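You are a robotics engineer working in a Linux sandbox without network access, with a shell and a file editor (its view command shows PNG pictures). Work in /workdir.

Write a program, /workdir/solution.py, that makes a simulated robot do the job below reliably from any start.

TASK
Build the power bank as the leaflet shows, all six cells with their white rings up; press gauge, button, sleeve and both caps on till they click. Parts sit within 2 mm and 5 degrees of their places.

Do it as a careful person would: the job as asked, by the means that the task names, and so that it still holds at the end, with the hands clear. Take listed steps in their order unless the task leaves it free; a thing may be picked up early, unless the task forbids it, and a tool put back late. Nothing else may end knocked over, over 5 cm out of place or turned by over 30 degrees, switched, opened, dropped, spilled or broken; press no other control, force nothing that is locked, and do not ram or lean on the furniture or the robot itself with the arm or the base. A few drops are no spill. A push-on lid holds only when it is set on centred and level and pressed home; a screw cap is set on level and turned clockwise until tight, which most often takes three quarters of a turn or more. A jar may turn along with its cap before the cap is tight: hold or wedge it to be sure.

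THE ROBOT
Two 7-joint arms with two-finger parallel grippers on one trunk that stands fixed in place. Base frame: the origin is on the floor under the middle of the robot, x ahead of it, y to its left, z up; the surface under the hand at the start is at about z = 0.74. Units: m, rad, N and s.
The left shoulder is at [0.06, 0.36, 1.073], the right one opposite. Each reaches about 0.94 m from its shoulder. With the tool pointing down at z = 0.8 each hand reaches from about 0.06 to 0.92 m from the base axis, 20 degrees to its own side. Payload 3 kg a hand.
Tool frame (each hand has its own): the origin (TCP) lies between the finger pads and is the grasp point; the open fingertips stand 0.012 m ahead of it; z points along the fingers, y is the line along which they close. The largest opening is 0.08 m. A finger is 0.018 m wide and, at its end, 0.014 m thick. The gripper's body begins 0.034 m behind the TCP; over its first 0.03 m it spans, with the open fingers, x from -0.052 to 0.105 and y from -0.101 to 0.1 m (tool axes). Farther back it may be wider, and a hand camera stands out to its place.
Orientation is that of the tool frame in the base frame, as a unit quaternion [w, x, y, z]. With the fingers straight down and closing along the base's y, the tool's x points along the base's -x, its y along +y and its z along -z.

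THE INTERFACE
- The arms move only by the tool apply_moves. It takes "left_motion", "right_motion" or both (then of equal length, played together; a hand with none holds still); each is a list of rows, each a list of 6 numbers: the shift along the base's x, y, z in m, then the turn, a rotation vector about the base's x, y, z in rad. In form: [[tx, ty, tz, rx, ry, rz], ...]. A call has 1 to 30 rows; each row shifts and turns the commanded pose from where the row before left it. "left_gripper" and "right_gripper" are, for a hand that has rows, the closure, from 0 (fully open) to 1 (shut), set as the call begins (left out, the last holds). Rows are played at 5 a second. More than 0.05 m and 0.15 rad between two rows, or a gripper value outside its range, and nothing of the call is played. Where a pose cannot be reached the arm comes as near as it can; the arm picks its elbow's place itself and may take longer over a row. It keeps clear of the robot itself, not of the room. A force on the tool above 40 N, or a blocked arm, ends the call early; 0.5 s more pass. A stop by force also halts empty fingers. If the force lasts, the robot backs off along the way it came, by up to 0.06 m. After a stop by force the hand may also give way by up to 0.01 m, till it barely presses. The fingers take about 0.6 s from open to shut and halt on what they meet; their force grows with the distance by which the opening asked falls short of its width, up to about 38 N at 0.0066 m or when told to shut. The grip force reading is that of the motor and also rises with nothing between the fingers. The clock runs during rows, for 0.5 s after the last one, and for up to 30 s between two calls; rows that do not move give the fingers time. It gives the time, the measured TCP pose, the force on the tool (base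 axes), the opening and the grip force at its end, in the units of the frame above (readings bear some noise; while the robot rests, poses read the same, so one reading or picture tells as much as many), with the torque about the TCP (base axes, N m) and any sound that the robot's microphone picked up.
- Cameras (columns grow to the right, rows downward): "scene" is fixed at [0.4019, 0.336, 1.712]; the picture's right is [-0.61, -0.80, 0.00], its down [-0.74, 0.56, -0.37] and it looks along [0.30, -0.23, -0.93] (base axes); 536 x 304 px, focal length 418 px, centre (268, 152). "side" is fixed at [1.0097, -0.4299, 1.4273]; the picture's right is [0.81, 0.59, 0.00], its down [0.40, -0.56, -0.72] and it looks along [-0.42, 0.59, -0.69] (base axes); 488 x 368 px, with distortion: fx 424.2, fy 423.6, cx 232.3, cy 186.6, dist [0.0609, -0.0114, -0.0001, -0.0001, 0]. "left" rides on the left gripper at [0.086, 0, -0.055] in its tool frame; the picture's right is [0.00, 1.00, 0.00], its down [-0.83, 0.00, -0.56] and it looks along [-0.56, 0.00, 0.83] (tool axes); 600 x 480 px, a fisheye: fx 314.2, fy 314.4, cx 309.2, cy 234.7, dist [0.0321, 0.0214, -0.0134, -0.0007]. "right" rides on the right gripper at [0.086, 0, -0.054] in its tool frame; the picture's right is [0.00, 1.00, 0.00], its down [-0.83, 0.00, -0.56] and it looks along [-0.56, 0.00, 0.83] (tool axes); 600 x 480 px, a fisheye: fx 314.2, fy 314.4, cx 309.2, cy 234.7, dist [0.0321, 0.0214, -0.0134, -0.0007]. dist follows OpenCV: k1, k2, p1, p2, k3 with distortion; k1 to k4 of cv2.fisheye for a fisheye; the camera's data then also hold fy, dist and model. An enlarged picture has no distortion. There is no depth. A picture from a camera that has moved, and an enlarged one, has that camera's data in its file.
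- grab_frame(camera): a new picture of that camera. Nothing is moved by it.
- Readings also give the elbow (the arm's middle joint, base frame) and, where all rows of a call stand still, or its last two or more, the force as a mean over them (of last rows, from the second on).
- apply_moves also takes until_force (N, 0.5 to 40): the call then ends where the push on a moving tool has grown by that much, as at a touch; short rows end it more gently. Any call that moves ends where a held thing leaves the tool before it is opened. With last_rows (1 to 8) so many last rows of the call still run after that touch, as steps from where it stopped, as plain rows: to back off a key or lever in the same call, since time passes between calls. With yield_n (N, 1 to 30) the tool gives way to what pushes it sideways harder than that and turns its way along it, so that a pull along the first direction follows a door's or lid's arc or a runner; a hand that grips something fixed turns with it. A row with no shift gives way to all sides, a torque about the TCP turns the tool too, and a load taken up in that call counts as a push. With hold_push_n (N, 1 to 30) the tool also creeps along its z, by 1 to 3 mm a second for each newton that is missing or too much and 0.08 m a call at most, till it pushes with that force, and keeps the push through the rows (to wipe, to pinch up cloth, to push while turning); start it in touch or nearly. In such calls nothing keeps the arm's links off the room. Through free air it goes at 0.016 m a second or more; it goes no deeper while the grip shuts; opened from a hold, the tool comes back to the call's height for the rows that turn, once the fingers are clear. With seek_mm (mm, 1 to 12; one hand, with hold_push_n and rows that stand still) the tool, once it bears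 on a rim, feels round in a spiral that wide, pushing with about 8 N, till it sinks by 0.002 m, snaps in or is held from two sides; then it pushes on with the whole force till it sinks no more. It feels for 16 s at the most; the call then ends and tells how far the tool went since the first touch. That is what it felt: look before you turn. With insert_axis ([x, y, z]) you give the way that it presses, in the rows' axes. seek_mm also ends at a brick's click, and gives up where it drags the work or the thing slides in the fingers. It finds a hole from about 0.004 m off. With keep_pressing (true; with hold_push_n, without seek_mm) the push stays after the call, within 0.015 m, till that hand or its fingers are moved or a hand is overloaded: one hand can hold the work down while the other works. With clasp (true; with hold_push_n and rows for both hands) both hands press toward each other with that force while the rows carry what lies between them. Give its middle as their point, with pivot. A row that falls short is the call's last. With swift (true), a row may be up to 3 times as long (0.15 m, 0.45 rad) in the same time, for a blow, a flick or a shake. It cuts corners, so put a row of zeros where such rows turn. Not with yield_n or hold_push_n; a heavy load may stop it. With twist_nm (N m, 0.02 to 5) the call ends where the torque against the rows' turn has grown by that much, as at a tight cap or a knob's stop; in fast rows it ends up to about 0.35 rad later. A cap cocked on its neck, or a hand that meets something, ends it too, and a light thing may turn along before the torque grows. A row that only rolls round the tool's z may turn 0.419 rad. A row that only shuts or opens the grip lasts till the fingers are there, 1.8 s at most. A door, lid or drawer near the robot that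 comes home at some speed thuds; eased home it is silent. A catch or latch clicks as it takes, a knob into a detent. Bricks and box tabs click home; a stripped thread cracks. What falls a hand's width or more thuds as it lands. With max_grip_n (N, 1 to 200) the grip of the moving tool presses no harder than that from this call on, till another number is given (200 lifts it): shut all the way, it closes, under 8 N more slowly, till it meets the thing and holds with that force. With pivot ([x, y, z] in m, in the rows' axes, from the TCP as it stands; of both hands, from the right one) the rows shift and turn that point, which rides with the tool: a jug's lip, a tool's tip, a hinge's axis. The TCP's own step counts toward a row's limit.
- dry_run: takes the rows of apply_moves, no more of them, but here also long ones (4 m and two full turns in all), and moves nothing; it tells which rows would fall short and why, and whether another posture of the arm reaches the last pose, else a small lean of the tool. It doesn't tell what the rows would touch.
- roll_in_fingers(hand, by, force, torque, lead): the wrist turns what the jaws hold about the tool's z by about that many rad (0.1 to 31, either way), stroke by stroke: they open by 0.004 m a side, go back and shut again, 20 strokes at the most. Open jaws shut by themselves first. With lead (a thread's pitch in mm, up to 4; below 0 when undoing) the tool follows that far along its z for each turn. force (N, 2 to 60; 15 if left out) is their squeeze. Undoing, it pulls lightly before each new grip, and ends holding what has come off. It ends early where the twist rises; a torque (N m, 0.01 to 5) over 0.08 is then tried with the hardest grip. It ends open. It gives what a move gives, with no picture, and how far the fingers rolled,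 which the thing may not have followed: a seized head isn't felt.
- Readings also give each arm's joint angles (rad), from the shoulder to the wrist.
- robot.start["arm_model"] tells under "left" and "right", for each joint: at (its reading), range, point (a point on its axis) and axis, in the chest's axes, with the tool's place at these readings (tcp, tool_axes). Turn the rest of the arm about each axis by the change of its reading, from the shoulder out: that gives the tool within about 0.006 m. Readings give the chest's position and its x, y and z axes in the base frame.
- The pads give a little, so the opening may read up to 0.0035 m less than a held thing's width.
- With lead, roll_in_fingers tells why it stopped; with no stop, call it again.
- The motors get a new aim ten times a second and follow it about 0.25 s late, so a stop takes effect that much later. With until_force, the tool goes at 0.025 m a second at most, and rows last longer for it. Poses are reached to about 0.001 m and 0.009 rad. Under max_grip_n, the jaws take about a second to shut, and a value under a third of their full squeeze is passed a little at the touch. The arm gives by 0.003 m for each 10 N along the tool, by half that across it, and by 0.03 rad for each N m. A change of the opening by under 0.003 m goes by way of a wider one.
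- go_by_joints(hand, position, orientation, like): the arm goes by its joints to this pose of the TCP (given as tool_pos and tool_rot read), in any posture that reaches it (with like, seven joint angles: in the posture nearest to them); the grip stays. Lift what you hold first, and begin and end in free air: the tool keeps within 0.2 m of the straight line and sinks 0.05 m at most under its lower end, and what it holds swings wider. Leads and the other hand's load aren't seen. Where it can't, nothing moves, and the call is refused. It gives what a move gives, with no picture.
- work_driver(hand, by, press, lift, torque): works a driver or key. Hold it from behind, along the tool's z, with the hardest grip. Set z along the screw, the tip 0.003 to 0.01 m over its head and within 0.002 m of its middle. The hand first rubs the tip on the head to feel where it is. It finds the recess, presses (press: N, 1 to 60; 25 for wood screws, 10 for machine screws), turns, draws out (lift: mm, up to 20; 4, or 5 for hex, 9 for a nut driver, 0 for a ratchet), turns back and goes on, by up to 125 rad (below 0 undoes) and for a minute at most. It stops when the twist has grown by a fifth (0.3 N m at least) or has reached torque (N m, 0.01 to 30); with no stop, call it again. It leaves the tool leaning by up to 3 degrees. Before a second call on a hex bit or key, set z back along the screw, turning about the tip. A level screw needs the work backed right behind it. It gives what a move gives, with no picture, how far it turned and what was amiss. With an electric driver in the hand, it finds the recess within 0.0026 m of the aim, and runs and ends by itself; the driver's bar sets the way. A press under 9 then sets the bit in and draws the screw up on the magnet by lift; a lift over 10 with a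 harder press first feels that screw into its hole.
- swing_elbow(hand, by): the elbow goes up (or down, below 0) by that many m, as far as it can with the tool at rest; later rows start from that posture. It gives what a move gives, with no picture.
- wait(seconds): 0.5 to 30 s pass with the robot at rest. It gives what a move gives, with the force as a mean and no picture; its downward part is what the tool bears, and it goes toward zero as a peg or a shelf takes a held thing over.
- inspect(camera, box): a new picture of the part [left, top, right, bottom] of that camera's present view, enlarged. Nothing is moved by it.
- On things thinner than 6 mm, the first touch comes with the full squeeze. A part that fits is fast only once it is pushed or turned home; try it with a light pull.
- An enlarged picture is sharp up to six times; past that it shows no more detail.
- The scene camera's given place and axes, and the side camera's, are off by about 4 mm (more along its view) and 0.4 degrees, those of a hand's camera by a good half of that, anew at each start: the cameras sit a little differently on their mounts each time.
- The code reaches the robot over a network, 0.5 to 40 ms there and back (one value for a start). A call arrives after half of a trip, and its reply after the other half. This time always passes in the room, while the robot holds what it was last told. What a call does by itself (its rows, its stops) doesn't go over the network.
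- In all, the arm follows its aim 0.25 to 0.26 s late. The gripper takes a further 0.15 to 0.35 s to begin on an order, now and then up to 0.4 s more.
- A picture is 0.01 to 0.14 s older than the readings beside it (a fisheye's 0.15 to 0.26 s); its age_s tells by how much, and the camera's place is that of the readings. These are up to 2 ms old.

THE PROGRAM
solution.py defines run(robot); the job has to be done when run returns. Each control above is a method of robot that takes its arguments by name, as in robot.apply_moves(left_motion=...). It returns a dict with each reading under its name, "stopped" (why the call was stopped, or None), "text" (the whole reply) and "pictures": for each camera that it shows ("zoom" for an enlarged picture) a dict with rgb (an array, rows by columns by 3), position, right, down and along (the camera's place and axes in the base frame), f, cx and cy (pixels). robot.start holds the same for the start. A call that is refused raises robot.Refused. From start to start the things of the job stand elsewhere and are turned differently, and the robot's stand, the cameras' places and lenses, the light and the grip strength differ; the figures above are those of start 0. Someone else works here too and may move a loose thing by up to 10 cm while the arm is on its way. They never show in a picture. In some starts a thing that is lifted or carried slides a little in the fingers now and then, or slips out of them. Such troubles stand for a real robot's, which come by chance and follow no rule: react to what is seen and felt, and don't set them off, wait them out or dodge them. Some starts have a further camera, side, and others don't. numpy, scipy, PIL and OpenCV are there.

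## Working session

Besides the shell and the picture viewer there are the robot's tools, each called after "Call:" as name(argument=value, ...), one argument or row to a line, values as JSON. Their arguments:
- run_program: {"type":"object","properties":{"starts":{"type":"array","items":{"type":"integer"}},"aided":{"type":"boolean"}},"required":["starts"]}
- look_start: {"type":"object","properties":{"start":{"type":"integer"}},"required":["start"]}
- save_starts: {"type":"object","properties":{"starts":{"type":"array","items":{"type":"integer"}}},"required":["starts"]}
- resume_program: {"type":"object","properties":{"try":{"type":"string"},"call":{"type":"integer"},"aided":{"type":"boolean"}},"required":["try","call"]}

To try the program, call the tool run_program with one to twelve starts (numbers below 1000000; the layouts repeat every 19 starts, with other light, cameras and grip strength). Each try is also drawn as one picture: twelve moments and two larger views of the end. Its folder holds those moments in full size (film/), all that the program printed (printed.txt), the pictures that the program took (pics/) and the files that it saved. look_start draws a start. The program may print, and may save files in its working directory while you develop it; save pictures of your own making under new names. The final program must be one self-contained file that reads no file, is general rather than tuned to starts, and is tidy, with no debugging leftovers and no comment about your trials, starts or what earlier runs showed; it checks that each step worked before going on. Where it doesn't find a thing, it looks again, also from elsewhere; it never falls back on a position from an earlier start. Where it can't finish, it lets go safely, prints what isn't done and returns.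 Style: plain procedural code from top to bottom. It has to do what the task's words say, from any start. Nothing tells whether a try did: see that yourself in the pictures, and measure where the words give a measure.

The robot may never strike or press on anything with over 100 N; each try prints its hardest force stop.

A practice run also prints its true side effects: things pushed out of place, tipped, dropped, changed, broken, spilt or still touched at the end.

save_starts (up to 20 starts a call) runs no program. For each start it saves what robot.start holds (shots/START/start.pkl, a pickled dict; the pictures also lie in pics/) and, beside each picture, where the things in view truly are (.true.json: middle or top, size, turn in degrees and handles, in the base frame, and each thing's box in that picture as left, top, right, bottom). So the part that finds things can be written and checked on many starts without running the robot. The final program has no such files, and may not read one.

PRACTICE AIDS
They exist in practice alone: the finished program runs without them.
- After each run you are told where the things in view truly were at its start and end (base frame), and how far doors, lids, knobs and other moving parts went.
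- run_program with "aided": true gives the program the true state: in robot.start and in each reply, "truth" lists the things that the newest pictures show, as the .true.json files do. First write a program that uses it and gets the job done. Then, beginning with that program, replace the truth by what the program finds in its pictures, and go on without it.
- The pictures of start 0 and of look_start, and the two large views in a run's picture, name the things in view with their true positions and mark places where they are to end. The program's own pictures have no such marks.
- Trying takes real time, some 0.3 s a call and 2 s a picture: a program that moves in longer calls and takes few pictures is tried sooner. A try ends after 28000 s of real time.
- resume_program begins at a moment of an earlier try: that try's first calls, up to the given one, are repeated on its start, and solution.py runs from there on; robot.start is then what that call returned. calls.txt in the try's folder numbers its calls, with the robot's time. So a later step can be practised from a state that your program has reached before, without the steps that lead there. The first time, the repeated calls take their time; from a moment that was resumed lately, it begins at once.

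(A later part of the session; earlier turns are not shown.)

```bash
cd /workdir && cat src/p5*
```

```text
# ---------------------------------------------------------------- the heights of what stands on the table

GROUND_LOW, GROUND_SIZE, GROUND_PITCH = np.array([0.36, -0.45]), (500, 860), 1.5 * MM


def ground_cells(points):
    return np.clip(((points[..., :2] - GROUND_LOW) / GROUND_PITCH).astype(int), 0, np.array(GROUND_SIZE) - 1)


def ground(things):
    """A map of the greatest height of these things over each place of the table."""
    heights = np.full(GROUND_SIZE, TABLE_Z, np.float32)
    for thing in things:
        points, reach = cloud(thing), 7 if "tray" in thing["name"] else 18
        cells = ground_cells(points)
        low, high = cells.min(0), cells.max(0) + 1
        patch = np.zeros(high - low + 4 * reach, np.float32)
        np.maximum.at(patch, tuple((cells - low + 2 * reach).T), points[:, 2].astype(np.float32))
        patch = cv2.morphologyEx(patch, cv2.MORPH_CLOSE, np.ones((2 * reach + 1, 2 * reach + 1)))
        window = heights[low[0]:high[0], low[1]:high[1]]
        np.maximum(window, patch[2 * reach:-2 * reach, 2 * reach:-2 * reach], out=window)
    return heights


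def widened(heights, margin):
    size = 2 * round(margin / GROUND_PITCH) + 1
    return cv2.dilate(heights, cv2.getStructuringElement(cv2.MORPH_ELLIPSE, (size, size)))


def heights_at(heights, points):
    cells = ground_cells(points)
    return heights.take(cells[..., 0] * GROUND_SIZE[1] + cells[..., 1])


# ---------------------------------------------------------------- finding the things on the table

FIELD_LOW, FIELD_SIZE, FIELD_PITCH = np.array([0.48, -0.32]), (264, 512), 2 * MM
LEVELS = TABLE_Z + MM * np.arange(1, 114, 4)
EDGE_WAYS = np.arange(6) * np.pi / 6
FLOORS = [0, 5, 13]
SURE = 0.6
ALIKE = [{"cell tray", "board tray"}, {"grey", "foot", "top cap"}]
TWINS = {"top cap": [(0, 0, 180)], "blue": [(0, 0, 180)], "gauge": [(90, 0, 0), (180, 0, 0), (270, 0, 0)]}

# For each kind of thing: how many there are, how often it looks the same in a turn about its z,
# the heights (mm) over the table at which it is sought, and the turns (degrees about x, about y) in which it may rest.
KINDS = {
    "cell tray": (1, 1, [0], [(0, 0)]),
    "board tray": (1, 1, [0], [(0, 0)]),
    "leaflet": (1, 1, [0], [(59, 0)]),
    "sleeve": (1, 2, [0, 5], [(0, 0), (90, 0), (0, 90)]),
    "cell": (6, 0, [0, 5], [(0, 0), (22, 0), (45, 0), (68, 0), (90, 0), (180, 0)]),
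    "red": (1, 2, FLOORS, [(0, 0)]),
    "blue": (1, 1, FLOORS, [(0, 0)]),
    "yellow": (1, 2, FLOORS, [(0, 0)]),
    "green": (1, 2, FLOORS, [(0, 0)]),
    "button": (1, 0, [0, 5], [(0, 0), (90, 0)]),
    "grey": (1, 2, [0, 5], [(0, 0)]),
    "foot": (1, 2, [0, 5], [(0, 0)]),
    "top cap": (1, 1, [0, 5], [(0, 0)]),
    "gauge": (1, 2, [0, 5], [(0, 0), (90, 0), (180, 0), (0, 90)]),
    "dust cap": (1, 2, [0, 5], [(0, 0), (90, 0), (62, 0), (115, 0), (0, 65), (0, 115)]),
}
SQUARELY = {"cell tray": 0, "board tray": 0, "leaflet": -np.pi / 2}


def white_balance(views):
    """The colour cast of a camera, from the bright and least green of what it sees on the table."""
    spots = grid(np.arange(0.58, 0.86, 0.005), np.arange(-0.25, 0.6, 0.005), [TABLE_Z])
    logs = np.log(np.vstack([sample(view, pixels_of(view, spots))[framed(view, pixels_of(view, spots))] for view in views]))
    logs = logs[logs.mean(1) > np.median(logs.mean(1)) - 0.3]
    pale = logs @ [1, -2, 1]
    logs = logs[pale > np.quantile(pale, 0.8)]
    return np.median(logs - logs.mean(1, keepdims=True), 0)


def flatten(view):
    """The view's colours and edges as seen from above, on the plane of the table, and the corner of that map."""
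    camera = camera_of(view)
    rays = np.c_[(grid([0, 1], [0, 1]) * view["rgb"].shape[1::-1] - view["centre"]) / view["f"], np.ones(4)] @ camera[:3, :3].T
    ends = camera[:2, 3] + rays[:, :2] * (camera[2, 3] - TABLE_Z) / np.maximum(-rays[:, 2:], 0.2)
    low = np.maximum(ends.min(0), FIELD_LOW - 0.05)
    size = (np.minimum(ends.max(0), FIELD_LOW + np.array(FIELD_SIZE) * FIELD_PITCH + 0.1) - low) // FIELD_PITCH
    xs, ys = [start + (np.arange(3 * count) - 1) * FIELD_PITCH / 3 for start, count in zip(low, size)]
    pixels = pixels_of(view, grid(xs, ys, [TABLE_Z])).reshape(len(xs), len(ys), 2)
    colours = sample(view, pixels)
    mixed = np.log(colours) @ EDGE_MIX
    dx, dy = cv2.Sobel(mixed, -1, 0, 1) / 4, cv2.Sobel(mixed, -1, 1, 0) / 4
    cosine, sine = np.sum(dy * dy - dx * dx, -1), -2 * np.sum(dx * dy, -1)
    power = np.hypot(cosine, sine) + 1e-9
    gain = 255 * np.clip(np.sqrt(np.sqrt(power)) / 0.5 - 0.4, 0, 1) / power
    edges = [gain * np.maximum(cosine * float(np.cos(2 * way)) + sine * float(np.sin(2 * way)), 0) for way in EDGE_WAYS]
    shown = framed(view, pixels)
    maps = [*LOOKS.take(colour_codes(view, colours), 1), *[cv2.dilate(edge.astype(np.uint8), np.ones((3, 3))) for edge in edges]]
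    return np.dstack([cv2.resize(each * shown, None, fx=1 / 3, fy=1 / 3, interpolation=cv2.INTER_AREA) for each in maps]), low


def paint(mask, things, place):
    """Clears the mask where the things show; of a tray, only its edges. Place gives the cells of points."""
    for thing in things:
        if "tray" in thing["name"]:
            for cell in place(out_of(thing["pose"], thing["shape"]["outline"]))[:, ::-1].round().astype(int).tolist():
                cv2.circle(mask, cell, 2, 0, -1)
        else:
            hull = cv2.convexHull(place(cloud(thing))[:, ::-1].round().astype(np.int32))
            cv2.polylines(cv2.fillConvexPoly(mask, hull, 0), [hull], True, 0, 3)
    return mask


def build_field(views, explained=(), levels=LEVELS[:23]):
    """For each level over the table, each colour and each way of an edge: a map of how much all views show it.

    What the explained things account for is left out.
    """
    flats = []
    for view in views:
        if "flat" not in view:
            view["flat"] = flatten(view)
        (flat, low), eye = view["flat"], camera_of(view)[:3, 3]
        mask = paint(np.ones(flat.shape[:2], np.uint8), explained, lambda points: (
            eye[:2] - low + (points - eye)[:, :2] * (eye[2] - TABLE_Z) / np.maximum(eye[2] - points[:, 2:], 0.02)) / FIELD_PITCH)
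        flats.append((flat * mask[..., None], low, eye))
    field = np.zeros((len(LEVELS) + 1, len(COLOURS) + len(EDGE_WAYS), *FIELD_SIZE), np.uint8)
    for maps, level in zip(field, levels):
        total = np.zeros((*FIELD_SIZE, len(maps)), np.uint16)
        for flat, low, eye in flats:
            scale = (eye[2] - level) / (eye[2] - TABLE_Z)
            corner = (eye[:2] + (low - eye[:2]) * scale - FIELD_LOW) / FIELD_PITCH
            first = np.clip(corner, 0, FIELD_SIZE).astype(int)
            last = np.clip(corner + np.array(flat.shape[:2]) * scale, first, FIELD_SIZE).astype(int)
            if (last > first).all():
                warp = np.c_[scale * np.eye(2), (corner - first)[::-1]]
                total[first[0]:last[0], first[1]:last[1]] += cv2.warpAffine(flat, warp, tuple((last - first)[::-1].tolist()))
        maps[:] = np.moveaxis(total * (15 / np.maximum(total[..., :1], 500).astype(np.float32)) + 0.5, 2, 0)
    return field


def some(points, count):
    return points[RANDOM.permutation(len(points))[:count]]


def pattern(thing):
    """What a resting thing shows from above.

    These are its edge points across and along, each with its way, then its faces with their colours, and a ring round it.
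    """
    shape, frame, eye = thing["shape"], thing["pose"], np.array([0.001, 0.001, 50.0])
    marks = edge_marks_from(thing, eye)
    marks = marks[first_met(thing, eye, out_of(frame, marks[:, 0] + 2.5 * shape["pitch"] * marks[:, 2])) == 0]
    ways = marks[:, 1] @ frame[:3, :3].T
    edges = np.c_[out_of(frame, marks[:, 0]), np.arctan2(ways[:, 1], ways[:, 0])][norm(ways[:, :2]) > 0.45]
    across = np.abs(np.sin(edges[:, 3])) < 0.7
    faces = np.c_[out_of(frame, shape["skin"]), shape["colours"]][shape["normals"] @ frame[2, :3] > -0.3]
    covers = first_met(thing, eye, faces[:, :3] + MM * UP)
    shown = (covers == 0) | (covers == faces[:, 3]) | (norm(shape["half"]) < shape["height"] / 4)
    faces = faces[shown & (faces[:, 3] != COLOURS.index("metal"))]
    ring = faces[:, :3] + (4 * MM + shape["radius"] / 10) * unit(RANDOM.normal(size=(len(faces), 3)) * [1, 1, 0])
    ring = ring[first_met(thing, eye, ring, 1.1) == 0]
    return [some(points[points[:, 2] < TABLE_Z + 0.084], 33) for points in (edges[across], edges[~across], faces, ring)]


def field_sum(field, points, channels, weight):
    """For each place of the field, the weighted mean of the channels at these points round it, in 12000ths."""
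    count = FIELD_SIZE[0] * FIELD_SIZE[1]
    x, y = np.round(points[:, :2] / FIELD_PITCH).astype(int).T
    starts = ((np.abs(points[:, 2:3] - LEVELS).argmin(1) * field.shape[1] + channels) * FIELD_SIZE[0] + x) * FIELD_SIZE[1] + y
    scores = np.zeros(count, np.int16)
    for group in np.array_split(starts, len(starts) // 17 + 1):
        total = np.zeros(count, np.uint8)
        for start in group:
            total += field.ravel()[start:start + count]
        scores += total * np.int16(round(800 * weight / max(len(points), 1)))
    return scores.reshape(FIELD_SIZE)


def pattern_scores(field, name, across, along, faces, ring):
    """The score of a pattern at each place of the field."""
    sides = []
    for edges in (across, along):
        ways = np.round(edges[:, 3] / EDGE_WAYS[1]).astype(int)
        sides.append(field_sum(field, edges, len(COLOURS) + ways % 6, 1.0)
                     + field_sum(field, edges[::3], len(COLOURS) + (ways[::3] + 3) % 6, -0.5))
    scores = np.minimum(*sides) // 4 * 3 + np.maximum(*sides) // 4
    own, table = int(np.median(faces[:, 3])), COLOURS.index("table")
    if name in SQUARELY:
        return scores + field_sum(field, faces, table, -0.5) + field_sum(field, ring, table, 0.5)
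    if own > table:
        return scores + field_sum(field, faces, faces[:, 3].astype(int), 1.0) + field_sum(field, ring, own, -0.5)
    scores += field_sum(field, faces, faces[:, 3].astype(int), 0.4)
    return scores if COLOURS[own] == "white" else scores + field_sum(field, ring, own, -0.15)


def resting(name, rotation, floor):
    """A thing with this rotation on a floor of that height, its middle over the origin."""
    thing = new_thing(name, pose(rotation=rotation))
    thing["pose"][:3, 3] = np.r_[-middle(thing)[:2], floor - cloud(thing)[:, 2].min()]
    return thing


def guesses(field, name, rest, floors):
    """Poses in which the field shows a thing of this kind that rests that way, the likeliest first."""
    count, symmetry = KINDS[name][:2]
    thing = resting(name, turn(np.radians([*rest, 0])), TABLE_Z)
    patterns, found = pattern(thing), []
    span = 2 * np.pi / (max(symmetry, 1) if rest[0] % 180 == rest[1] == 0 else 1)
    steps = 1 if symmetry == 0 and rest[0] % 180 == 0 else int(span * norm(cloud(thing)[:, :2]).max() / (3.5 * MM)) + 1
    yaws = SQUARELY[name] + np.radians(np.arange(-12, 13)) if name in SQUARELY else np.arange(steps) * span / steps
    for sector in np.array_split(yaws, 1 if name in SQUARELY else min(len(yaws), round(span / 1.6))):
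        frames = [pose([0, 0, floor * MM], yawed(yaw)) for yaw in sector for floor in floors]
        scores = []
        for frame in frames:
            across, along, faces, ring = [np.c_[out_of(frame, points[:, :3]), points[:, 3:]] for points in patterns]
            twist = [0, 0, 0, np.arctan2(frame[1, 0], frame[0, 0])]
            scores.append(pattern_scores(field, name, across + twist, along + twist, faces, ring))
        best = np.max(scores, 0)
        for _ in range(count + 5):
            cell = np.unravel_index(best.argmax(), FIELD_SIZE)
            frame = frames[np.argmax([each[cell] for each in scores])] @ thing["pose"]
            found.append((best[cell] / 12000, shifted(frame, [*(FIELD_LOW + np.array(cell) * FIELD_PITCH), 0])))
            cv2.circle(best, (int(cell[1]), int(cell[0])), int(thing["shape"]["half"].min() / FIELD_PITCH) + 2, 0, -1)
    found.sort(key=lambda each: -each[0])
    return found


def clashes(thing, things):
    """Whether one of the things, of much the same colour, already takes this one's place."""
    for each in things:
        if each["name"] == thing["name"] or any({each["name"], thing["name"]} <= group for group in ALIKE):
            for inner, outer in ((thing, each), (each, thing)):
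                box = outer["shape"]["corners"][-1] - outer["shape"]["middle"]
                if (np.abs(into(outer["pose"], middle(inner)) - outer["shape"]["middle"]) < box + 7 * MM).all():
                    return True
    return False


def views_of(thing, views):
    return [view for view in views if framed(view, pixels_of(view, cloud(thing)[::9])).mean() > 0.05]


def turned_over(thing, angles):
    """The thing's pose after a turn (degrees) about its own middle."""
    centre = pose(thing["shape"]["middle"])
    return thing["pose"] @ centre @ pose(rotation=turn(np.radians(angles))) @ inverse(centre)


def choose_pose(thing, frames, views, radii, things):
    """Of the thing's pose and these others, takes the one whose edges the views confirm best."""
    twins = [dict(thing, pose=frame) for frame in [thing["pose"], *frames]]
    scores = np.array([refine([twin], views, radii, without(things, thing), tries=20) for twin in twins])
    evidence = (scores - 0.6 * scores.max()) * [twin["marks"] * (1 + 0.03 * twin["pose"][2, 2]) for twin in twins]
    thing["pose"] = twins[np.argmax(evidence)]["pose"]


def find_ring(cell, views, things):
    """Turns a cell's pose so that its top is the end where a ring stands out round the middle."""
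    angles = np.arange(16) * np.pi / 8
    circles = np.vstack([np.c_[np.cos(angles), np.sin(angles), 0 * angles] * radius * MM for radius in (5.4, 1.8)])
    contrasts = cell.setdefault("contrasts", [[], []])
    for end, way in enumerate((-1, 1)):
        points, outward = out_of(cell["pose"], circles + end * cell["shape"]["height"] * UP), way * cell["pose"][:3, 2]
        for view in views:
            if unit(camera_of(view)[:3, 3] - points[0]) @ outward > 0.35 \
                    and in_sight(view, points + MM * outward, without(things, cell)).all():
                light = np.log(sample(view, pixels_of(view, points))[:, 1])
                contrasts[end].append(np.median(light[:16]) - np.median(light[16:]))
    bottom, top = [np.ptp([0, *each]) if each else 0.2 for each in contrasts]
    if bottom > top and (bottom > 0.2 or len(contrasts[1]) > 1):
        cell["pose"] = turned_over(cell, (180, 0, 0))
        contrasts.reverse()


def tell_sides(thing, views, radii, things):
    """Settles which way round a thing lies that looks much the same both ways."""
    if thing["name"] == "cell":
        find_ring(thing, views, things)
    elif thing["name"] in TWINS:
        choose_pose(thing, [turned_over(thing, angles) for angles in TWINS[thing["name"]]], views, radii, things)


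def laid_flat(thing, things):
    """The thing as it would lie on the table or a tray, or None if it is far from that."""
    frame, centre = thing["pose"], middle(thing)
    axis = np.argmax(np.abs(frame[2, :3]))
    normal = frame[:3, axis] * np.sign(frame[2, axis])
    if KINDS[thing["name"]][1] == 0 and axis != 2:
        normal = unit(UP - frame[:3, 2] * frame[2, 2])
    rotation = turn(swing(normal, UP))
    flat = dict(thing, pose=pose(centre - rotation @ centre, rotation) @ frame)
    floors = heights_at(ground([each for each in things if "tray" in each["name"]]), cloud(flat) * 0.75 + centre / 4)
    drop = cloud(flat)[:, 2].min() - np.quantile(floors, 0.8)
    if normal[2] < 0.9 or drop > 8 * MM:
        return None
    return dict(flat, pose=shifted(flat["pose"], -drop * UP))


def locate(thing, views, radii, things, slack=LOOSE):
    """Fits a thing to the views: as lying flat, unless they speak clearly against that."""
    score = refine([thing], views, radii, things, slack)
    flat = laid_flat(thing, things)
    sunken = flat and (corners(thing) - corners(flat))[:, 2].max() < 0.8 * MM
    flat_score = refine([flat], views, radii, without(things, thing), LEVEL) if flat else 0.0
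    thing["flat"] = flat_score > (0.5 if sunken else 0.88) * score
    if thing["flat"]:
        thing["pose"], score = flat["pose"], flat_score
    return score


def best_apart(tried, things, count):
    """The best of the tried things that clash neither with each other nor with the things."""
    chosen = []
    for thing in sorted(tried, key=lambda each: -each["score"]):
        if len(chosen) < count and not clashes(thing, things + chosen):
            chosen.append(thing)
    return chosen


def find_kind(field, views, name, count, things, floors):
    tried, sure = [], []
    slack = LEVEL if name in SQUARELY else LOOSE
    for rest in KINDS[name][3]:
        found = [(likeness, new_thing(name, frame)) for likeness, frame in guesses(field, name, rest, floors)]
        for likeness, thing in [each for each in found if not clashes(each[1], things + sure)][:count + 3]:
            if clashes(thing, sure):
                continue
            seen = views_of(thing, views)
            edges = refine([thing], seen, (7, 5, 3.5, 3), things + sure, slack, every=2 - (name in SQUARELY))
            doubts = sum(kind == name and norm(place - middle(thing)) < 0.01 for kind, place in STATE["mistakes"])
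            thing["score"] = edges * likeness * 0.6 ** doubts
            tried.append(thing)
            sure = best_apart([each for each in tried if each["score"] > SURE], things, count)
            if len(sure) == count:
                return sure
    return best_apart(tried, things, count)


def find_on_stack(views, name, things):
    """The part of this kind that the views show best on top of the stack, in a list."""
    foot = STATE["stack"][0]
    heights = heights_at(ground(STATE["stack"]), 0.8 * cloud(foot) + 0.2 * middle(foot))
    floors = np.unique(np.round((np.quantile(heights, [0.15, 0.6, 1]) - TABLE_Z) / (2 * MM))) * 2
    field = build_field(views_of(foot, views), without(things, *STATE["stack"]), LEVELS)
    places = grid(*map(np.arange, FIELD_SIZE)).reshape(*FIELD_SIZE, 2) * FIELD_PITCH + FIELD_LOW
    field *= norm(places - middle(foot)[:2]) < 0.08
    return find_kind(field, views, name, 1, [each for each in things if each["name"] not in ALIKE[1]], floors)


def find_things(views, field, known):
    """All the things that the views show, beside those that are known."""
    things = list(known)
    for name, (count, _, floors, _) in KINDS.items():
        count -= sum(thing["name"] == name for thing in known)
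        if count <= 0:
            continue
        if name in ("top cap", "gauge", "dust cap"):
            field = build_field(views, things, LEVELS[:9])
        found = find_kind(field, views, name, count, things, floors)
        if name in STATE["strays"] and sum(thing["score"] > SURE for thing in found) < count:
            found = best_apart(found + find_on_stack(views, name, things), [], count)
        for thing in found:
            if name not in SQUARELY:
                locate(thing, views_of(thing, views), (5, 3, 2.5), things)
                tell_sides(thing, views_of(thing, views), (4, 3), things)
            if name in SQUARELY or thing["score"] > (0.25 if name in ("button", "cell") else 0.1):
                things.append(thing)
    return things


def find_stack(views, field):
    """Finds what has been built, near its last place or else wherever its top part shows."""
    stack, tried = STATE["stack"], []
    top = [thing for thing in stack if thing["name"] not in ("cell", "gauge", "button", "dust cap")][-1]
    height = (top["pose"][2, 3] - stack[0]["pose"][2, 3]) / MM
    for frame in [top["pose"]] + [each[1] for each in guesses(field, top["name"], (0, 0), [height, height + 5])[:4]]:
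        for twist in (0, np.pi):
            change = frame @ pose(rotation=yawed(twist)) @ inverse(top["pose"])
            group = [dict(thing, pose=change @ thing["pose"]) for thing in stack]
            tried.append((refine(group, views_of(group[0], views), (7, 5, 3.5, 3), slack=LEVEL, every=2), group))
        if tried[0][0] > 0.4:
            break
    scores = [score + 0.05 * (number == 0) for number, (score, _) in enumerate(tried)]
    for thing, found in zip(stack, tried[np.argmax(scores)][1]):
        thing["pose"] = found["pose"]


def photograph_table(hand, columns):
    """Pictures of the table in front of this arm from three sides, from other places at each survey."""
    use(hand)
    views, offset = [], 0.025 * np.sin(STATE["surveys"] * np.array([2.0, 1.3, 0.0]))
    for (x, y), yaw, order in (((0.76, 0.1), -1.4, 1), ((0.6, 0.0), 0.0, -1), ((0.75, -0.1), 1.25, 1)):
        for column in columns[::order]:
            rotation = yawed(yaw) @ DOWN
            frame = pose([x, column + y, 1.055] + offset - rotation @ STATE["mount"][hand][:3, 3], rotation)
            while strain(hand, frame) >= 1 and frame[0, 3] > 0.5:
                frame = shifted(frame, [-0.01, 0, 0])
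            with suppress(Trouble):
                move(hand, [[frame]])
            views += [shoot(hand, grid(row + np.array([-0.125, 0, 0.125]), column + np.array([-0.13, 0, 0.13]), [TABLE_Z]))
                      for row in (0.635, 0.865)]
    with suppress(Trouble):
        move(hand, [[HOME[hand]]])
    if hand not in STATE["white"]:
        STATE["white"][hand] = white_balance(views)
    return views


def survey():
    """Finds all things anew. Those that were last known over the stack, or near that, may have landed on it."""
    STATE["strays"] |= {thing["name"] for foot in STATE["stack"][:1] for thing in without(STATE["things"], *STATE["stack"])
                        if norm((middle(thing) - middle(foot))[:2]) < 0.15 and cloud(thing)[:, 2].min() > foot["pose"][2, 3] + 3 * MM
                        and thing["name"] not in SQUARELY}
    views = photograph_table("right", [-0.16]) + photograph_table("left", [0.08, 0.32, 0.56])
    field = build_field(views)
    if STATE["stack"]:
        find_stack(views, field)
    STATE.update(things=find_things(views, field, STATE["stack"]), unsure=False, surveys=STATE["surveys"] + 1)
```

```bash
cd /workdir && cat src/p7* src/p8*
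```

```text
# ---------------------------------------------------------------- moving things

def things_at_rest():
    return without(STATE["things"], STATE["held"] and STATE["held"]["thing"])


def carried_points(hand, opening):
    """Points on the gripper and on what it holds, each with the room that it needs on the way."""
    gap, held = float(reading(hand, "finger_gap")), STATE["held"]
    points = gripper_points(min(gap, opening or gap), abs(gap - (opening or gap)) / 2)[:, :3]
    if held:
        points = np.vstack([points, out_of(held["grip"], held["thing"]["shape"]["cloud"])])
    return np.c_[points, np.full(len(points), 14 * MM)]


def shortfall(hand, frames, opening=None):
    """How much higher each of these tool poses has to be for the arm, with what it holds, to pass over everything."""
    maps = obstacles(things_at_rest())
    return -np.minimum(headroom(maps[PASSING], frames, carried_points(hand, opening)), wrist_room(hand, frames, maps))


def travel(hand, goal, opening=None):
    """Goes to a pose, no higher than is needed to pass over everything; with a load it goes slowly and keeps low."""
    start, loaded = STATE["aim"][hand], bool(STATE["held"])
    frames = np.array([start] + between(hand, start, goal, 0.02, 0.12))
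    if loaded:
        frames[:, 2, 3] = min(start[2, 3], goal[2, 3])
    needed = maximum_filter1d(frames[:, 2, 3] + shortfall(hand, frames, opening), 5)
    needed = np.minimum(np.maximum.accumulate(needed), np.maximum.accumulate(needed[::-1])[::-1])
    frames[:, 2, 3] = np.maximum(frames[:, 2, 3], needed)
    if loaded and start[2, 3] > frames[0, 2, 3]:
        frames[:4, 2, 3] = np.maximum(frames[:4, 2, 3], start[2, 3] - 0.02 * np.arange(len(frames[:4])))
    if frames[0, 2, 3] > start[2, 3] + MM:
        move(hand, [[frames[0]]], 0.025)
    descends = frames[-1, 2, 3] > goal[2, 3] + MM
    across = list(frames[1:] if loaded else frames[:0:-2][::-1])
    move(hand, [across] if descends and loaded else [across, [goal]], 0.03 if loaded else 0.045, opening)
    if descends and loaded:
        move(hand, [[goal]], 5 * MM, until_force=6)


def go_home(hand):
    """Takes an arm back to its waiting place, and into its usual posture."""
    if not is_at(hand, HOME[hand], 0.02, 0.2):
        try:
            travel(hand, HOME[hand])
        except Trouble:
            play(hand, [[0, 0, 0.02, 0, 0, 0]] * int(max(1.0 - tool(hand)[2, 3], 0.02) / 0.02))
    if winding(hand) > 0.5 or not is_at(hand, HOME[hand], 0.02, 0.2):
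        unwind(hand)


def use(hand):
    """Sends the other arm out of the way, and brings this one into its usual posture if it is far from that."""
    go_home(other(hand))
    if winding(hand) > 1.8:
        go_home(hand)
    STATE["hand"] = hand


def viewpoint(hand, thing, rotations, slants):
    """The first tool pose in easy reach from which the camera sees the thing at one of these slants, or None."""
    frames = np.array([pose(middle(thing) + rotation @ ((0.135 + 1.2 * thing["shape"]["radius"]) * np.array(
        [np.sin(slant), 0, -np.cos(slant)]) - STATE["mount"][hand][:3, 3]), rotation) for rotation in rotations for slant in slants])
    rises = np.maximum(shortfall(hand, frames), 0)
    frames[:, 2, 3] += rises
    return next(iter(frames[(rises < 0.1) & (strain(hand, frames) < 1)]), None)


def go_over(hand, thing, frame, opening=None):
    """Goes where the camera looks down on the thing, with the tool turned as in that pose."""
    goal = viewpoint(hand, thing, [frame[:3, :3]], (0.2, 0.3, 0.4, 0.5, 0.1))
    travel(hand, shifted(frame, 0.07 * UP) if goal is None else goal, opening)


def grip_frame(plan):
    return plan["thing"]["pose"] @ plan["spin"] @ plan["grip"]["tool"]


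def floor_under(thing):
    return heights_at(ground([each for each in STATE["things"] if "tray" in each["name"]]), middle(thing))


def examine(hand, thing):
    """Looks closely at a thing, from where the hand is and if need be from the side, and corrects its pose."""
    things, views, before = STATE["things"], [look(hand, [thing], 14 * MM)], middle(thing)
    score = locate(thing, views, (7, 4, 2, 1), things, NEAR)
    askew = not thing["flat"] or tilt_of(thing["pose"]) > 0.1
    if askew and thing["shape"]["half"].min() < 15 * MM or score < 0.5 or thing["name"] == "dust cap":
        lean, yaw = tool_angles(hand, tool(hand))
        aside = viewpoint(hand, thing, [turn(lean) @ yawed(yaw + twist) @ DOWN for twist in (1.3, -1.3, 0.7, -0.7)], (0.55, 0.7))
        if aside is not None:
            travel(hand, aside)
            views.append(look(hand, [thing], 14 * MM))
        score = locate(thing, views, (7, 4, 2, 1), things)
    if thing["shape"]["radius"] < 0.02 and (score < 0.6 or not thing["flat"]):
        place, floor = np.r_[middle(thing)[:2], 0], floor_under(thing)
        choose_pose(thing, [shifted(resting(thing["name"], yawed(yaw) @ turn(np.radians([*rest, 0])), floor)["pose"], place)
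                            for rest in KINDS[thing["name"]][3] for yaw in np.arange(12) * np.pi / 6], views, (5, 2.5, 1), things)
        score = locate(thing, views, (4, 2, 1), things)
    tell_sides(thing, views, (2, 1), things)
    if score < 0.3:
        STATE["unsure"] = True
        STATE["mistakes"].append((thing["name"], before))
        raise Trouble(f"the {thing['name']} is not where it was")
    thing["views"] = views


def examine_anyhow(thing):
    """Looks closely at a thing with the nearer hand, turned in any way that suits the arm."""
    hand = min(HANDS, key=lambda each: norm(middle(thing) - SHOULDER[each]))
    use(hand)
    out = unit((middle(thing) - SHOULDER[hand]) * [1, 1, 0])
    goal = viewpoint(hand, thing, [turn(np.cross(out, UP) * lean) @ yawed(np.arctan2(out[1], out[0]) + twist) @ DOWN
                                   for lean in (0, 0.3, 0.6) for twist in (0, -0.7, 0.7)], (0.3, 0.5))
    if goal is None:
        raise Trouble(f"the {thing['name']} is out of reach")
    travel(hand, goal)
    examine(hand, thing)


def approach_way(frame):
    """The most upright direction along which open fingers leave a grip."""
    return unit(UP - frame[:3, 1] * frame[2, 1])


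def tips_below(frame, width, thing):
    """How far the fingertips reach down past the lowest point of the thing."""
    return cloud(thing)[:, 2].min() - out_of(frame, gripper_points(width, 0)[:, :3])[:, 2].min()


def take(plan):
    """Grips the thing of a plan and lifts it a little."""
    hand, thing, width = plan["hand"], plan["thing"], plan["grip"]["width"]
    frame = grip_frame(plan)
    hover = max(cloud(thing)[:, 2].max() - frame[2, 3] + 22 * MM, 10 * MM)
    travel(hand, shifted(frame, hover * approach_way(frame)), opening_for(width, plan["margin"]))
    views, close = thing.pop("views"), look(hand, [thing])
    locate(thing, views + [close], (3, 1.5, 0.8), STATE["things"], NEAR)
    radii, slack = ((1.5, 0.8), STEADY) if thing["flat"] else ((3, 1.5, 0.8), NEAR)
    if refine([thing], [close], radii, STATE["things"], slack) < 0.25:
        STATE["unsure"] = True
        raise Trouble(f"the {thing['name']} has moved")
    frame = grip_frame(plan)
    shallow = headroom(ground(without(STATE["things"], thing)), frame[None], gripper_points(width, 0))[0] < 0.8 * MM \
        or thing["shape"]["height"] < 2 * MM and tips_below(frame, width, thing) < MM
    just_over = shifted(frame, (hover - 7 * MM) * approach_way(frame))
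    move(hand, [[shifted(frame, hover * approach_way(frame)), just_over]], 5 * MM, until_force=6)
    settle(hand, just_over, 1.2 * MM, 2 * MM)
    move(hand, [[shifted(frame, 1.5 * MM * UP)]], 5 * MM, until_force=6)
    settle(hand, shifted(frame, shallow * MM * UP), 0.7 * MM, 0.6 * MM)
    if shallow:
        lower(hand, 3 * MM, 2, 0.5 * MM)
    send(hand, [STILL] * 5, opening=0)
    gap = float(reading(hand, "finger_gap"))
    if not max(width - 4.5 * MM, MM) < gap < np.ptp(into(frame, cloud(thing))[:, 1]) + 2 * MM:
        send(hand, [STILL] * 4, opening=opening_for(width, plan["margin"]))
        STATE["unsure"] = True
        raise Trouble(f"the fingers missed the {thing['name']}")
    off = inverse(tool(hand)) @ frame
    grip = pose(off[:3, 3] * [1, 0, 1], turn(rotvec(off[:3, :3]) * [0, 1, 0])) @ inverse(plan["grip"]["tool"])
    STATE["held"] = {"hand": hand, "thing": thing, "grip": grip, "width": max(width, gap), "up": frame[2, :3]}
    move(hand, [[shifted(STATE["aim"][hand], 12 * MM * UP)]], 6 * MM)
    if "seat" not in plan and thing["shape"]["radius"] > 0.03:
        check_grip(look(hand, [thing], 10 * MM), (2, 1, 0.5))
        if norm(rotvec((STATE["held"]["grip"] @ inverse(grip))[:3, :3])) > 0.17:
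            STATE["held"]["grip"] = grip
            lower(hand, 11 * MM, 3, 2 * MM)
            let_go(hand, plan["margin"])
            raise Trouble(f"the {thing['name']} swings in the fingers")


def check_grip(view, radii):
    """Finds how the held thing sits in the fingers: as it did, unless the view clearly shows that it has slid."""
    held, frame = STATE["held"], view["tool"]
    kept, slid = [dict(held["thing"], pose=frame @ held["grip"]) for _ in range(2)]
    others, slack = things_at_rest(), IN_GRIP * np.repeat([1, min(1, kept["shape"]["radius"] / 0.04) ** 2], 3)
    kept_score = refine([kept], [view], radii, others, slack, frame[:3, :3])
    slid_score = refine([slid], [view], (7, 4, *radii), others, SLID, frame[:3, :3], tries=150)
    swung = norm(rotvec((inverse(kept["pose"]) @ slid["pose"])[:3, :3]))
    share = 0.8 if swung < 0.2 else 0.5 if swung < 0.35 or kept["shape"]["radius"] > 0.02 else 0.0
    has_slid = kept_score < share * slid_score and (slid_score - kept_score) * np.sqrt(slid["marks"]) > 2.2
    held["thing"]["pose"] = (slid if has_slid else kept)["pose"]
    held["grip"] = inverse(frame) @ held["thing"]["pose"]


def let_go(hand, margin):
    """Opens the fingers by that margin and draws them back."""
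    held, STATE["held"] = STATE["held"], None
    send(hand, [STILL] * 5, opening=opening_for(held["width"], margin))
    frame = tool(hand)
    rise = max(cloud(held["thing"])[:, 2].max() - frame[2, 3] + 22 * MM, 10 * MM)
    move(hand, [[shifted(frame, rise * approach_way(frame))]], 0.01)


def set_down(goal, margin):
    """Sets the held thing down in that pose on the table."""
    held = STATE["held"]
    hand, thing = held["hand"], held["thing"]
    travel(hand, shifted(goal @ inverse(held["grip"]), 0.02 * UP))
    check_grip(look(hand, [thing], 10 * MM), (2, 1, 0.5))
    frame = goal @ inverse(held["grip"])
    frame[2, 3] += max(tips_below(frame, held["width"], dict(thing, pose=goal)), 0)
    move(hand, [[shifted(frame, 0.02 * UP)]], 4 * MM, until_force=4)
    if not lower(hand, 16 * MM, 4, 4 * MM):
        lower(hand, 7 * MM, 2.5)
    if tool(hand)[2, 3] > frame[2, 3] + 2.5 * MM:
        STATE["mistakes"].append(("place", goal[:3, 3]))
        raise Trouble(f"something is in the way of the {thing['name']}")
    thing["pose"] = shifted(goal, (tool(hand) - frame)[:3, 3] * [1, 1, 0])
    let_go(hand, margin)
    thing["pose"] = settled(thing, thing["pose"])["pose"]


# ---------------------------------------------------------------- putting parts together

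def fit_stack(names, views, radii, slack):
    """Fits the named members of the stack to the views; the others move along."""
    group = [thing for thing in STATE["stack"] if names is None or thing["name"] in names]
    before = group[0]["pose"]
    score = refine(group, views, radii, STATE["things"], slack, tries=80)
    for thing in without(STATE["stack"], *group):
        thing["pose"] = group[0]["pose"] @ inverse(before) @ thing["pose"]
    return score


def check_leeway(step, plan):
    slid = STATE["held"]["grip"] @ plan["grip"]["tool"]
    if norm(slid[:3, 3]) > step["leeway"] or norm(rotvec(slid[:3, :3])) > 0.2:
        raise Trouble(f"the {step['name']} has slid in the fingers")


def aim(step, plan):
    """Brings the held part close over its seat, looks at both, and gives the tool's pose with the part seated."""
    hand, thing, held, base = plan["hand"], plan["thing"], STATE["held"], member(step["base"])
    go_over(hand, base, base["pose"] @ plan["seat"] @ inverse(held["grip"]))
    check_grip(look(hand, [thing], 10 * MM), (2, 1, 0.5, 0.3))
    check_leeway(step, plan)
    if fit_stack(None, [look(hand, STATE["stack"], 10 * MM)], (7, 4, 2, 1), LEVEL) < 0.3:
        STATE["unsure"] = True
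        raise Trouble("the power bank is not where it was")
    seated = base["pose"] @ plan["seat"] @ inverse(held["grip"])
    travel(hand, shifted(seated, (step["clear"] + 7 * MM) * UP))
    for height in sorted({step["clear"], step["mouth"]}, reverse=True):
        move(hand, [[shifted(seated, (height + 7 * MM) * UP)]], 5 * MM, until_force=5)
        view = look(hand, [thing, *[each for each in STATE["stack"] if each["name"] in step["guides"]]])
        check_grip(view, (1.5, 0.7, 0.3))
        check_leeway(step, plan)
        fit_stack(step["guides"], [view], (2, 1.2, 0.7, 0.3), STEADY)
        seated = base["pose"] @ plan["seat"] @ inverse(held["grip"])
    return seated


def rub(step, hand, seated):
    """Slides the part lightly over its seat in a widening spiral, turning it a little to and fro, till it sinks."""
    frames = [pose(seated[:3, 3] + yawed(25 * share)[0] * share * 2.4 * MM, yawed(0.012 * np.sin(0.9 * number)) @ seated[:3, :3])
              for number, share in enumerate(np.sqrt(np.arange(72) / 72))]
    for first in range(0, len(frames), 6):
        if tool(hand)[2, 3] > seated[2, 3] + step["mouth"] - 0.8 * MM:
            send(hand, np.array(rows_through(tool(hand), frames[first:first + 6])) * [1, 1, 0, 0, 0, 1], hold_push_n=2)
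            STATE["aim"][hand] = tool(hand)


def feel_in(step, hand, seated):
    """Touches down at a few likely spots, and rubs round at the last; tells whether the part has sunk into its seat."""
    spots, snaps, left = grid(np.arange(-30, 31), np.arange(-30, 31)) * 0.1 * MM, STATE["snaps"], step["mouth"]
    belief = np.exp(-0.5 * (norm(spots) / (0.6 * MM)) ** 2)
    for attempt in range(4):
        spot = spots[np.argmax(cv2.GaussianBlur(belief.reshape(61, 61), (0, 0), 4))]
        start, top = STATE["aim"][hand], shifted(seated, [*spot, min(left, step["mouth"]) + 2 * MM])
        send(hand, rows_through(start, [shifted(start, max(top[2, 3] - start[2, 3], 0) * UP), top, top]))
        lower(hand, tool(hand)[2, 3] - seated[2, 3] + 1.7 * MM - step["rest"], 4)
        if attempt == 3 and STATE["snaps"] == snaps and tool(hand)[2, 3] < seated[2, 3] + step["mouth"] + 2.5 * MM:
            rub(step, hand, seated)
        left = tool(hand)[2, 3] - seated[2, 3]
        if STATE["snaps"] == snaps and left < step["mouth"] - 0.8 * MM and (step["clicks"] or left > step["rest"] + 0.8 * MM):
            bear_down(hand, step["push"], seated[2, 3] + step["rest"])
            left = tool(hand)[2, 3] - seated[2, 3]
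        if STATE["snaps"] > snaps or left < step["sunk"]:
            for each in STATE["stack"] if attempt == 3 else []:
                each["pose"] = shifted(each["pose"], (tool(hand) - seated)[:3, 3] * [0.7, 0.7, 0])
< truncated lines 282-291 >
...e: frame[:3, 0] @ tool(hand)[:3, 0] + 3 * (strain(hand, frame) < 1))


def press_home(hand, thing, goal, force, taps=0):
    """Presses on the middle of a part with the fingertips till it clicks, and gives the height of its top.

    First come so many taps, which suit a cap, since under a slow push it may catch before it is flush; then a slow
    push up to that force.
    """
    frame, snaps = over_part(hand, goal, thing["shape"]["height"] / MM, (90, 270)), STATE["snaps"]
    travel(hand, shifted(frame, 0.012 * UP))
    send(hand, [STILL] * 5, opening=0.035 if thing["name"] in ("grey", "red", "blue", "sleeve") else 0.0)
    for number in range(taps):
        if number and STATE["snaps"] == snaps:
            aside = yawed(2.4 * number)[0] * 2 * MM + 0.012 * UP
            send(hand, [[*(frame[:3, 3] + aside - STATE["aim"][hand][:3, 3]), 0, 0, 0], STILL])
        if STATE["snaps"] == snaps:
            under = frame[:3, 3] - (4.5 + 0.25 * number) * MM * UP
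            send(hand, [[*(under - tool(hand)[:3, 3]), 0, 0, 0], STILL, STILL])
    if not taps:
        lower(hand, 0.015, 3, 1.5 * MM)
    height = tool(hand)[2, 3]
    if STATE["snaps"] == snaps and height < frame[2, 3] + 7 * MM:
        bear_down(hand, force, frame[2, 3] - 3 * MM)
    move(hand, [[shifted(frame, 0.02 * UP)]], 0.01)
    return height - 12 * MM


def square_up(hand, thing, goal, height):
    """Closes the fingers, just over the foot's rim, on a board that has caught on it, one way and then the other."""
    for yaws, half in zip(((90, 270), (0, 180)), thing["shape"]["half"]):
        frame = over_part(hand, goal, height / MM + 0.4, yaws)
        travel(hand, shifted(frame, 0.012 * UP), 2 * half + 10 * MM)
        move(hand, [[shifted(frame, MM * UP)]], 4 * MM, until_force=4)
        settle(hand, frame, 0.25 * MM, 0.25 * MM)
        send(hand, [STILL] * 5, opening=2 * half - 1.5 * MM)
        send(hand, [STILL] * 5, opening=2 * half + 10 * MM)
        move(hand, [[shifted(frame, 0.015 * UP)]], 0.01)


def sits_right(step, plan):
    """Looks at a part from two places and tells whether it sits in its seat."""
    hand, thing, base = plan["hand"], plan["thing"], member(step["base"])
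    views = [look(hand, [thing, base])]
    go_over(hand, thing, tool(hand), None if reading(hand, "finger_gap") > 5 * MM else 0.04)
    views.append(look(hand, [thing, base]))
    thing["pose"] = base["pose"] @ plan["seat"]
    STATE["stack"].append(thing)
    fit_stack(None, views, (3, 1.5, 0.8), (1.5 * MM, 1.5 * MM, *LEVEL[2:5], 0.03))
    STATE["stack"].pop()
    goal, free = thing["pose"], dict(thing)
    seated_score = refine([thing], views, (1.5, 0.8, 0.6), STATE["things"], STEADY)
    free_score = refine([free], views, (7, 4, 1.5, 0.8, 0.6), without(STATE["things"], thing), ASKEW, tries=150)
    rise = np.max(corners(free)[:, 2] - corners(thing)[:, 2])
    if seated_score > 0.2 and (seated_score > 0.8 * free_score or (rise < 1.8 * MM and norm(middle(free) - middle(thing)) < 2 * MM)):
        return True
    thing["pose"] = free["pose"] if free_score > 0.2 else goal
    return False


def open_joints():
    """How many of the joints in the stack have not snapped together, or have popped apart since."""
    return sum(bool(each["step"].get("clicks")) for each in STATE["stack"]) - STATE["snaps"] + STATE["pops"]


def grip_sleeve(hand, tips, yaws, push=0.0, lift=0.0):
    """Grips the sleeve with the fingertips at that height (mm); unless it snaps, lifts it so far and pushes it down."""
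    frame, snaps = over_part(hand, member("sleeve")["pose"], tips, yaws), STATE["snaps"]
    above, opening = shifted(frame, (110 - tips) * MM * UP), 0.066 if 90 in yaws else 0.08
    travel(hand, above, opening)
    move(hand, [[STATE["aim"][hand]], [frame]], 8 * MM, until_force=5)
    send(hand, [STILL] * 7, opening=0)
    if push and STATE["snaps"] == snaps:
        send(hand, [[0, 0, lift, 0, 0, 0], STILL, STILL])
        bear_down(hand, push)
    send(hand, [STILL] * 5, opening=opening)
    move(hand, [[above]], 0.012)
    STATE["popped"] &= STATE["snaps"] == snaps


def level_top_cap(hand):
    """Presses the top cap flush; if it has caught too high, squeezes the sleeve round it till it pops free."""
    cap = member("top cap")
    flush = floor_under(cap) + 88.4 * MM
    for _ in range(2):
        if press_home(hand, cap, cap["pose"], 0, 1) < flush or open_joints() == 0:
            return
        if STATE["popped"]:
            grip_sleeve(hand, 55, (90, 270), 9)
        before = open_joints()
        for number in range(20):
            if open_joints() == before > 0:
                grip_sleeve(hand, 66, ((90, 270), (0, 180))[number % 2])
    press_home(hand, cap, cap["pose"], 0, 1)


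def close_joints(hand):
    """Snaps together what hasn't clicked yet, and what a push has popped apart; most likely that is the sleeve."""
    names, last = [each["name"] for each in STATE["stack"]], STATE["stack"][-1]
    for attempt in range(9):
        if open_joints() > 0 and "sleeve" in names and (STATE["popped"] or attempt > 2):
            grip_sleeve(hand, 55, (90, 270), 9, 3 * MM * (attempt % 4 == 3))
        if open_joints() > 0 and "dust cap" in names and attempt in (1, 5):
            level_top_cap(hand)
        if open_joints() > STATE["popped"] * (attempt % 2 == 0) and attempt < 7:
            press_home(hand, last, last["pose"], 18 + attempt, 10 * ("cap" in last["name"] and attempt % 3 > 0))
    if open_joints() > 0:
        print("Not done: a joint has not clicked.")
    STATE.update(snaps=STATE["snaps"] + open_joints(), popped=False)


def insert(step, plan):
    """Puts the held part into its seat, presses it home if it has to click, and checks it."""
    hand, thing, base = plan["hand"], plan["thing"], member(step["base"])
    snaps = STATE["snaps"]
    if step["sunk"]:
        if not any(feel_in(step, hand, aim(step, plan)) for _ in range(3)):
            raise Trouble(f"the {thing['name']} doesn't go in")
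    else:
        seated = aim(step, plan)
        seated[2, 3] = corners(base)[:, 2].max() + 12.6 * MM
        move(hand, [[shifted(seated, MM * UP)]], 3 * MM, until_force=4)
        settle(hand, seated, 0.25 * MM, 0.45 * MM)
    let_go(hand, TIGHT if thing["name"] == "cell" else ROOMY)
    for attempt in range(3):
        if attempt and not step["sunk"]:
            square_up(hand, thing, base["pose"] @ plan["seat"], step["mouth"])
        elif (attempt or step["clicks"]) and STATE["snaps"] == snaps:
            press_home(hand, thing, base["pose"] @ plan["seat"], (16 if step["clicks"] else 7) + 3 * attempt,
                       10 * ("cap" in thing["name"] and not attempt))
        right = sits_right(step, plan)
        if right or step["clicks"] and STATE["snaps"] > snaps:
            thing.update(step=step, pose=thing["pose"] if right else base["pose"] @ plan["seat"])
            STATE["stack"].append(thing)
            return close_joints(hand)
    raise Trouble(f"the {thing['name']} doesn't sit right")


# ---------------------------------------------------------------- the job

def new_step(name, base, place, mouth, grips, turns=(0, 180), sunk=1.2, rest=0.0, clear=0.0, leeway=3.5, push=10.0,
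             guides=None, clicks=False):
    """A step of the leaflet; lengths in mm.

    The part goes to that place of its base. Mouth, sunk, rest and clear are heights over this seat: where it begins to go
    in, where it is surely in (0 for a part that is dropped in), where the fingers stop pushing it, and where it is clear
    of the stack. It may slide in the fingers by the leeway, and they push it in with that force at the most. The guides
    are the parts by which its seat is found.
    """
    seats = np.array([pose(np.array(place) * MM, yawed(np.radians(yaw))) for yaw in turns])
    return {"name": name, "base": base, "seats": seats, "mouth": mouth * MM, "rest": rest * MM, "clear": max(clear, mouth) * MM,
            "leeway": leeway * MM, "push": push, "grips": [upright_grip(*grip) for grip in grips], "guides": guides or [base],
            "sunk": sunk * MM, "clicks": clicks}


def edge_grips(width, length, *heights):
    return [(0, 0, tips, yaw, size, 0.5 * number + (yaw == 0))
            for number, tips in enumerate(heights) for yaw, size in ((90, width), (0, length))]


def leaflet_steps():
    """The cells go in in an order, and with the fingers turned and set off, so that these pass the cells already there."""
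    cells = [(-10.5, 0, 180, 0), (10.5, 0, 0, 2), (-10.5, 21, 90, 2), (-10.5, -21, -90, 2), (10.5, 21, 45, 5), (10.5, -21, -45, 5)]
    green = new_step("green", "foot", (0, 0, 3), 7, edge_grips(44, 65, -2.0, 0.5), sunk=0)
    return [
        {"name": "foot", "next": green},
        green,
        new_step("grey", "foot", (0, 0, 4.9), 5.1, edge_grips(44, 65, 7)),
        *[new_step("cell", "grey", (x, y, 1.6), 10, [(offset, 0, 49, 0, 18.3)], turns=[outward], leeway=2.5)
          for x, y, outward, offset in cells],
        new_step("red", "grey", (0, 0, 58.6), 8, edge_grips(44, 65, 1.8, 5.8), guides=["cell", "grey"], leeway=5),
        new_step("yellow", "red", (0, 0, 9.6), 5.6, edge_grips(43, 64, -1.9, 0.4), sunk=3.2, rest=1.9),
        new_step("blue", "red", (0, 0, 10.7), 4.5, [(0, 23, 5.5, 90, 15.4), (0, 23, 5.5, 0, 8, 1), (0, 0, 0.4, 90, 43, 2)],
                 guides=["red", "yellow"]),
        new_step("gauge", "blue", (0, 0, 1.6), 2, [(0, 0, 4.5, 90, 26), (0, 0, 5.8, 90, 26, 0.7)], clicks=True),
        new_step("button", "blue", (*SWITCH_PLACE, 4.8), 2.7, [(0, 0, 3.2, 0, 10), (0, 0, 5.8, 0, 10, 0.7)],
                 turns=(90, 270), clicks=True),
        new_step("sleeve", "foot", (0, 0, 4), 6, edge_grips(52.3, 73.3, 66), clear=87, leeway=8, clicks=True),
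        new_step("top cap", "sleeve", (0, 0, 76), 10.5, edge_grips(52.2, 73.2, 4), sunk=3.5, rest=4.5, clicks=True),
        new_step("dust cap", "blue", (*PORT_PLACE, 7.4), 5.3, [(0, 0, 10.5, 90, 12), (0, 0, 10.5, 0, 4, 1)],
                 sunk=1.9, rest=0.5, push=7, guides=["blue", "top cap"], clicks=True),
    ]


def is_in_reach(plan):
    """Asks the arm whether it can follow a plan, and notes the pose that it can't take."""
    hand, goals = plan["hand"], []
    for frame in (grip_frame(plan), plan["goal"] @ plan["grip"]["tool"]):
        goals += [shifted(frame, 0.07 * UP), frame, shifted(frame, 0.07 * UP)]
        if not reaches(hand, goals):
            STATE["failures"].append((hand, frame, 5.0))
            return False
    return True


def do_step(step):
    """Moves things till the step's part is in its place."""
    for _ in range(24):
        targets = [thing for thing in loose_things() if thing["name"] == step["name"]]
        plan = next_transfer(step, targets) if targets else None
        if not plan:
            unexamined = [thing for thing in targets if "views" not in thing]
            if not unexamined:
                STATE["unsure"] = True
                raise Trouble(f"there is no way to take the {step['name']}" if targets else f"the {step['name']} was not found")
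            examine_anyhow(unexamined[0])
            continue
        hand, thing = plan["hand"], plan["thing"]
        use(hand)
        if not is_in_reach(plan):
            continue
        STATE["trying"] = [(hand, grip_frame(plan), 0.7)]
        if not any(view["hand"] == hand for view in thing.get("views", [])):
            go_over(hand, thing, grip_frame(plan), opening_for(plan["grip"]["width"], plan["margin"]))
            examine(hand, thing)
            continue
        take(plan)
        if "seat" in plan:
            insert(step, plan)
            return
        set_down(plan["goal"], plan["put_margin"])
        if thing["name"] == step["name"] == "foot" and tilt_of(thing["pose"]) < 0.1:
            go_over(hand, thing, tool(hand))
            examine(hand, thing)
            if not thing["flat"] or tilt_of(thing["pose"]) > 0.1:
                STATE["mistakes"].append(("place", plan["goal"][:3, 3]))
                raise Trouble("the foot doesn't lie flat")
            thing["step"] = step
            STATE["stack"].append(thing)
            return
    raise Trouble(f"the {step['name']} doesn't come nearer to its place")


def free_hand():
    """Sets down what is held on a free place: flat, or else with the tool leaning as it did when it took it."""
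    held = STATE["held"]
    hand, thing, maps = held["hand"], held["thing"], obstacles(things_at_rest())
    move(hand, [[shifted(tool(hand), 0.015 * UP)]], 5 * MM)
    maps[TIGHT] = np.where(maps[TIGHT] < TABLE_Z + 6 * MM, maps[TIGHT] - 3 * MM, maps[TIGHT])
    axis = np.argmax(np.abs(thing["pose"][2, :3]))
    for upward in (np.eye(3)[axis] * np.sign(thing["pose"][2, axis]), held["up"] @ held["grip"][:3, :3]):
        pick = {"hand": hand, "grip": {"tool": inverse(held["grip"]), "width": held["width"]}, "cost": 0.0}
        for plan in transfers([pick], *free_places(thing, upward, STATE["things"], []), maps):
            if reaches(hand, [plan["goal"] @ pick["grip"]["tool"]]):
                return set_down(plan["goal"], plan["put_margin"])
    raise Trouble(f"there is no free place for the {thing['name']}")


def clear_hands():
    """Leaves both hands empty and away from the table."""
    for attempt in range(4):
        try:
            if STATE["held"] and attempt < 3:
                free_hand()
            elif STATE["held"]:
                STATE["unsure"], hand = True, STATE["held"]["hand"]
                lower(hand, tool(hand)[2, 3] - TABLE_Z, 3, 4 * MM)
                let_go(hand, TIGHT)
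            for hand in (STATE["hand"], other(STATE["hand"])):
                go_home(hand)
            return
        except (Trouble, STATE["robot"].Refused) as trouble:
            print(f"While clearing the hands: {trouble}.")


def steps_left(steps):
    return without(steps, *[thing["step"] for thing in STATE["stack"]])


def build(steps):
    """Does the steps in their order, each again after a setback, till they are done or one has failed too often."""
    setbacks = {id(step): 0 for step in steps}
    while steps_left(steps) and max(setbacks.values()) < 7:
        step = steps_left(steps)[0]
        try:
            if STATE["unsure"] or setbacks[id(step)] > 1:
                survey()
                step = steps_left(steps)[0]
            do_step(step)
            print(f"The {step['name']} is in place.")
        except (Trouble, STATE["robot"].Refused) as trouble:
            print(f"Trouble with the {step['name']}: {trouble}.")
            setbacks[id(step)] += 1
            STATE["failures"] += STATE.pop("trying", [])
            clear_hands()


def run(robot):
    begin(robot)
    for hand in HANDS:
        calibrate(hand)
    steps = leaflet_steps()
    build(steps)
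    clear_hands()
    left = ", ".join(step["name"] for step in steps_left(steps))
    print(f"Not done: {left}." if left else "The power bank is built.")
```

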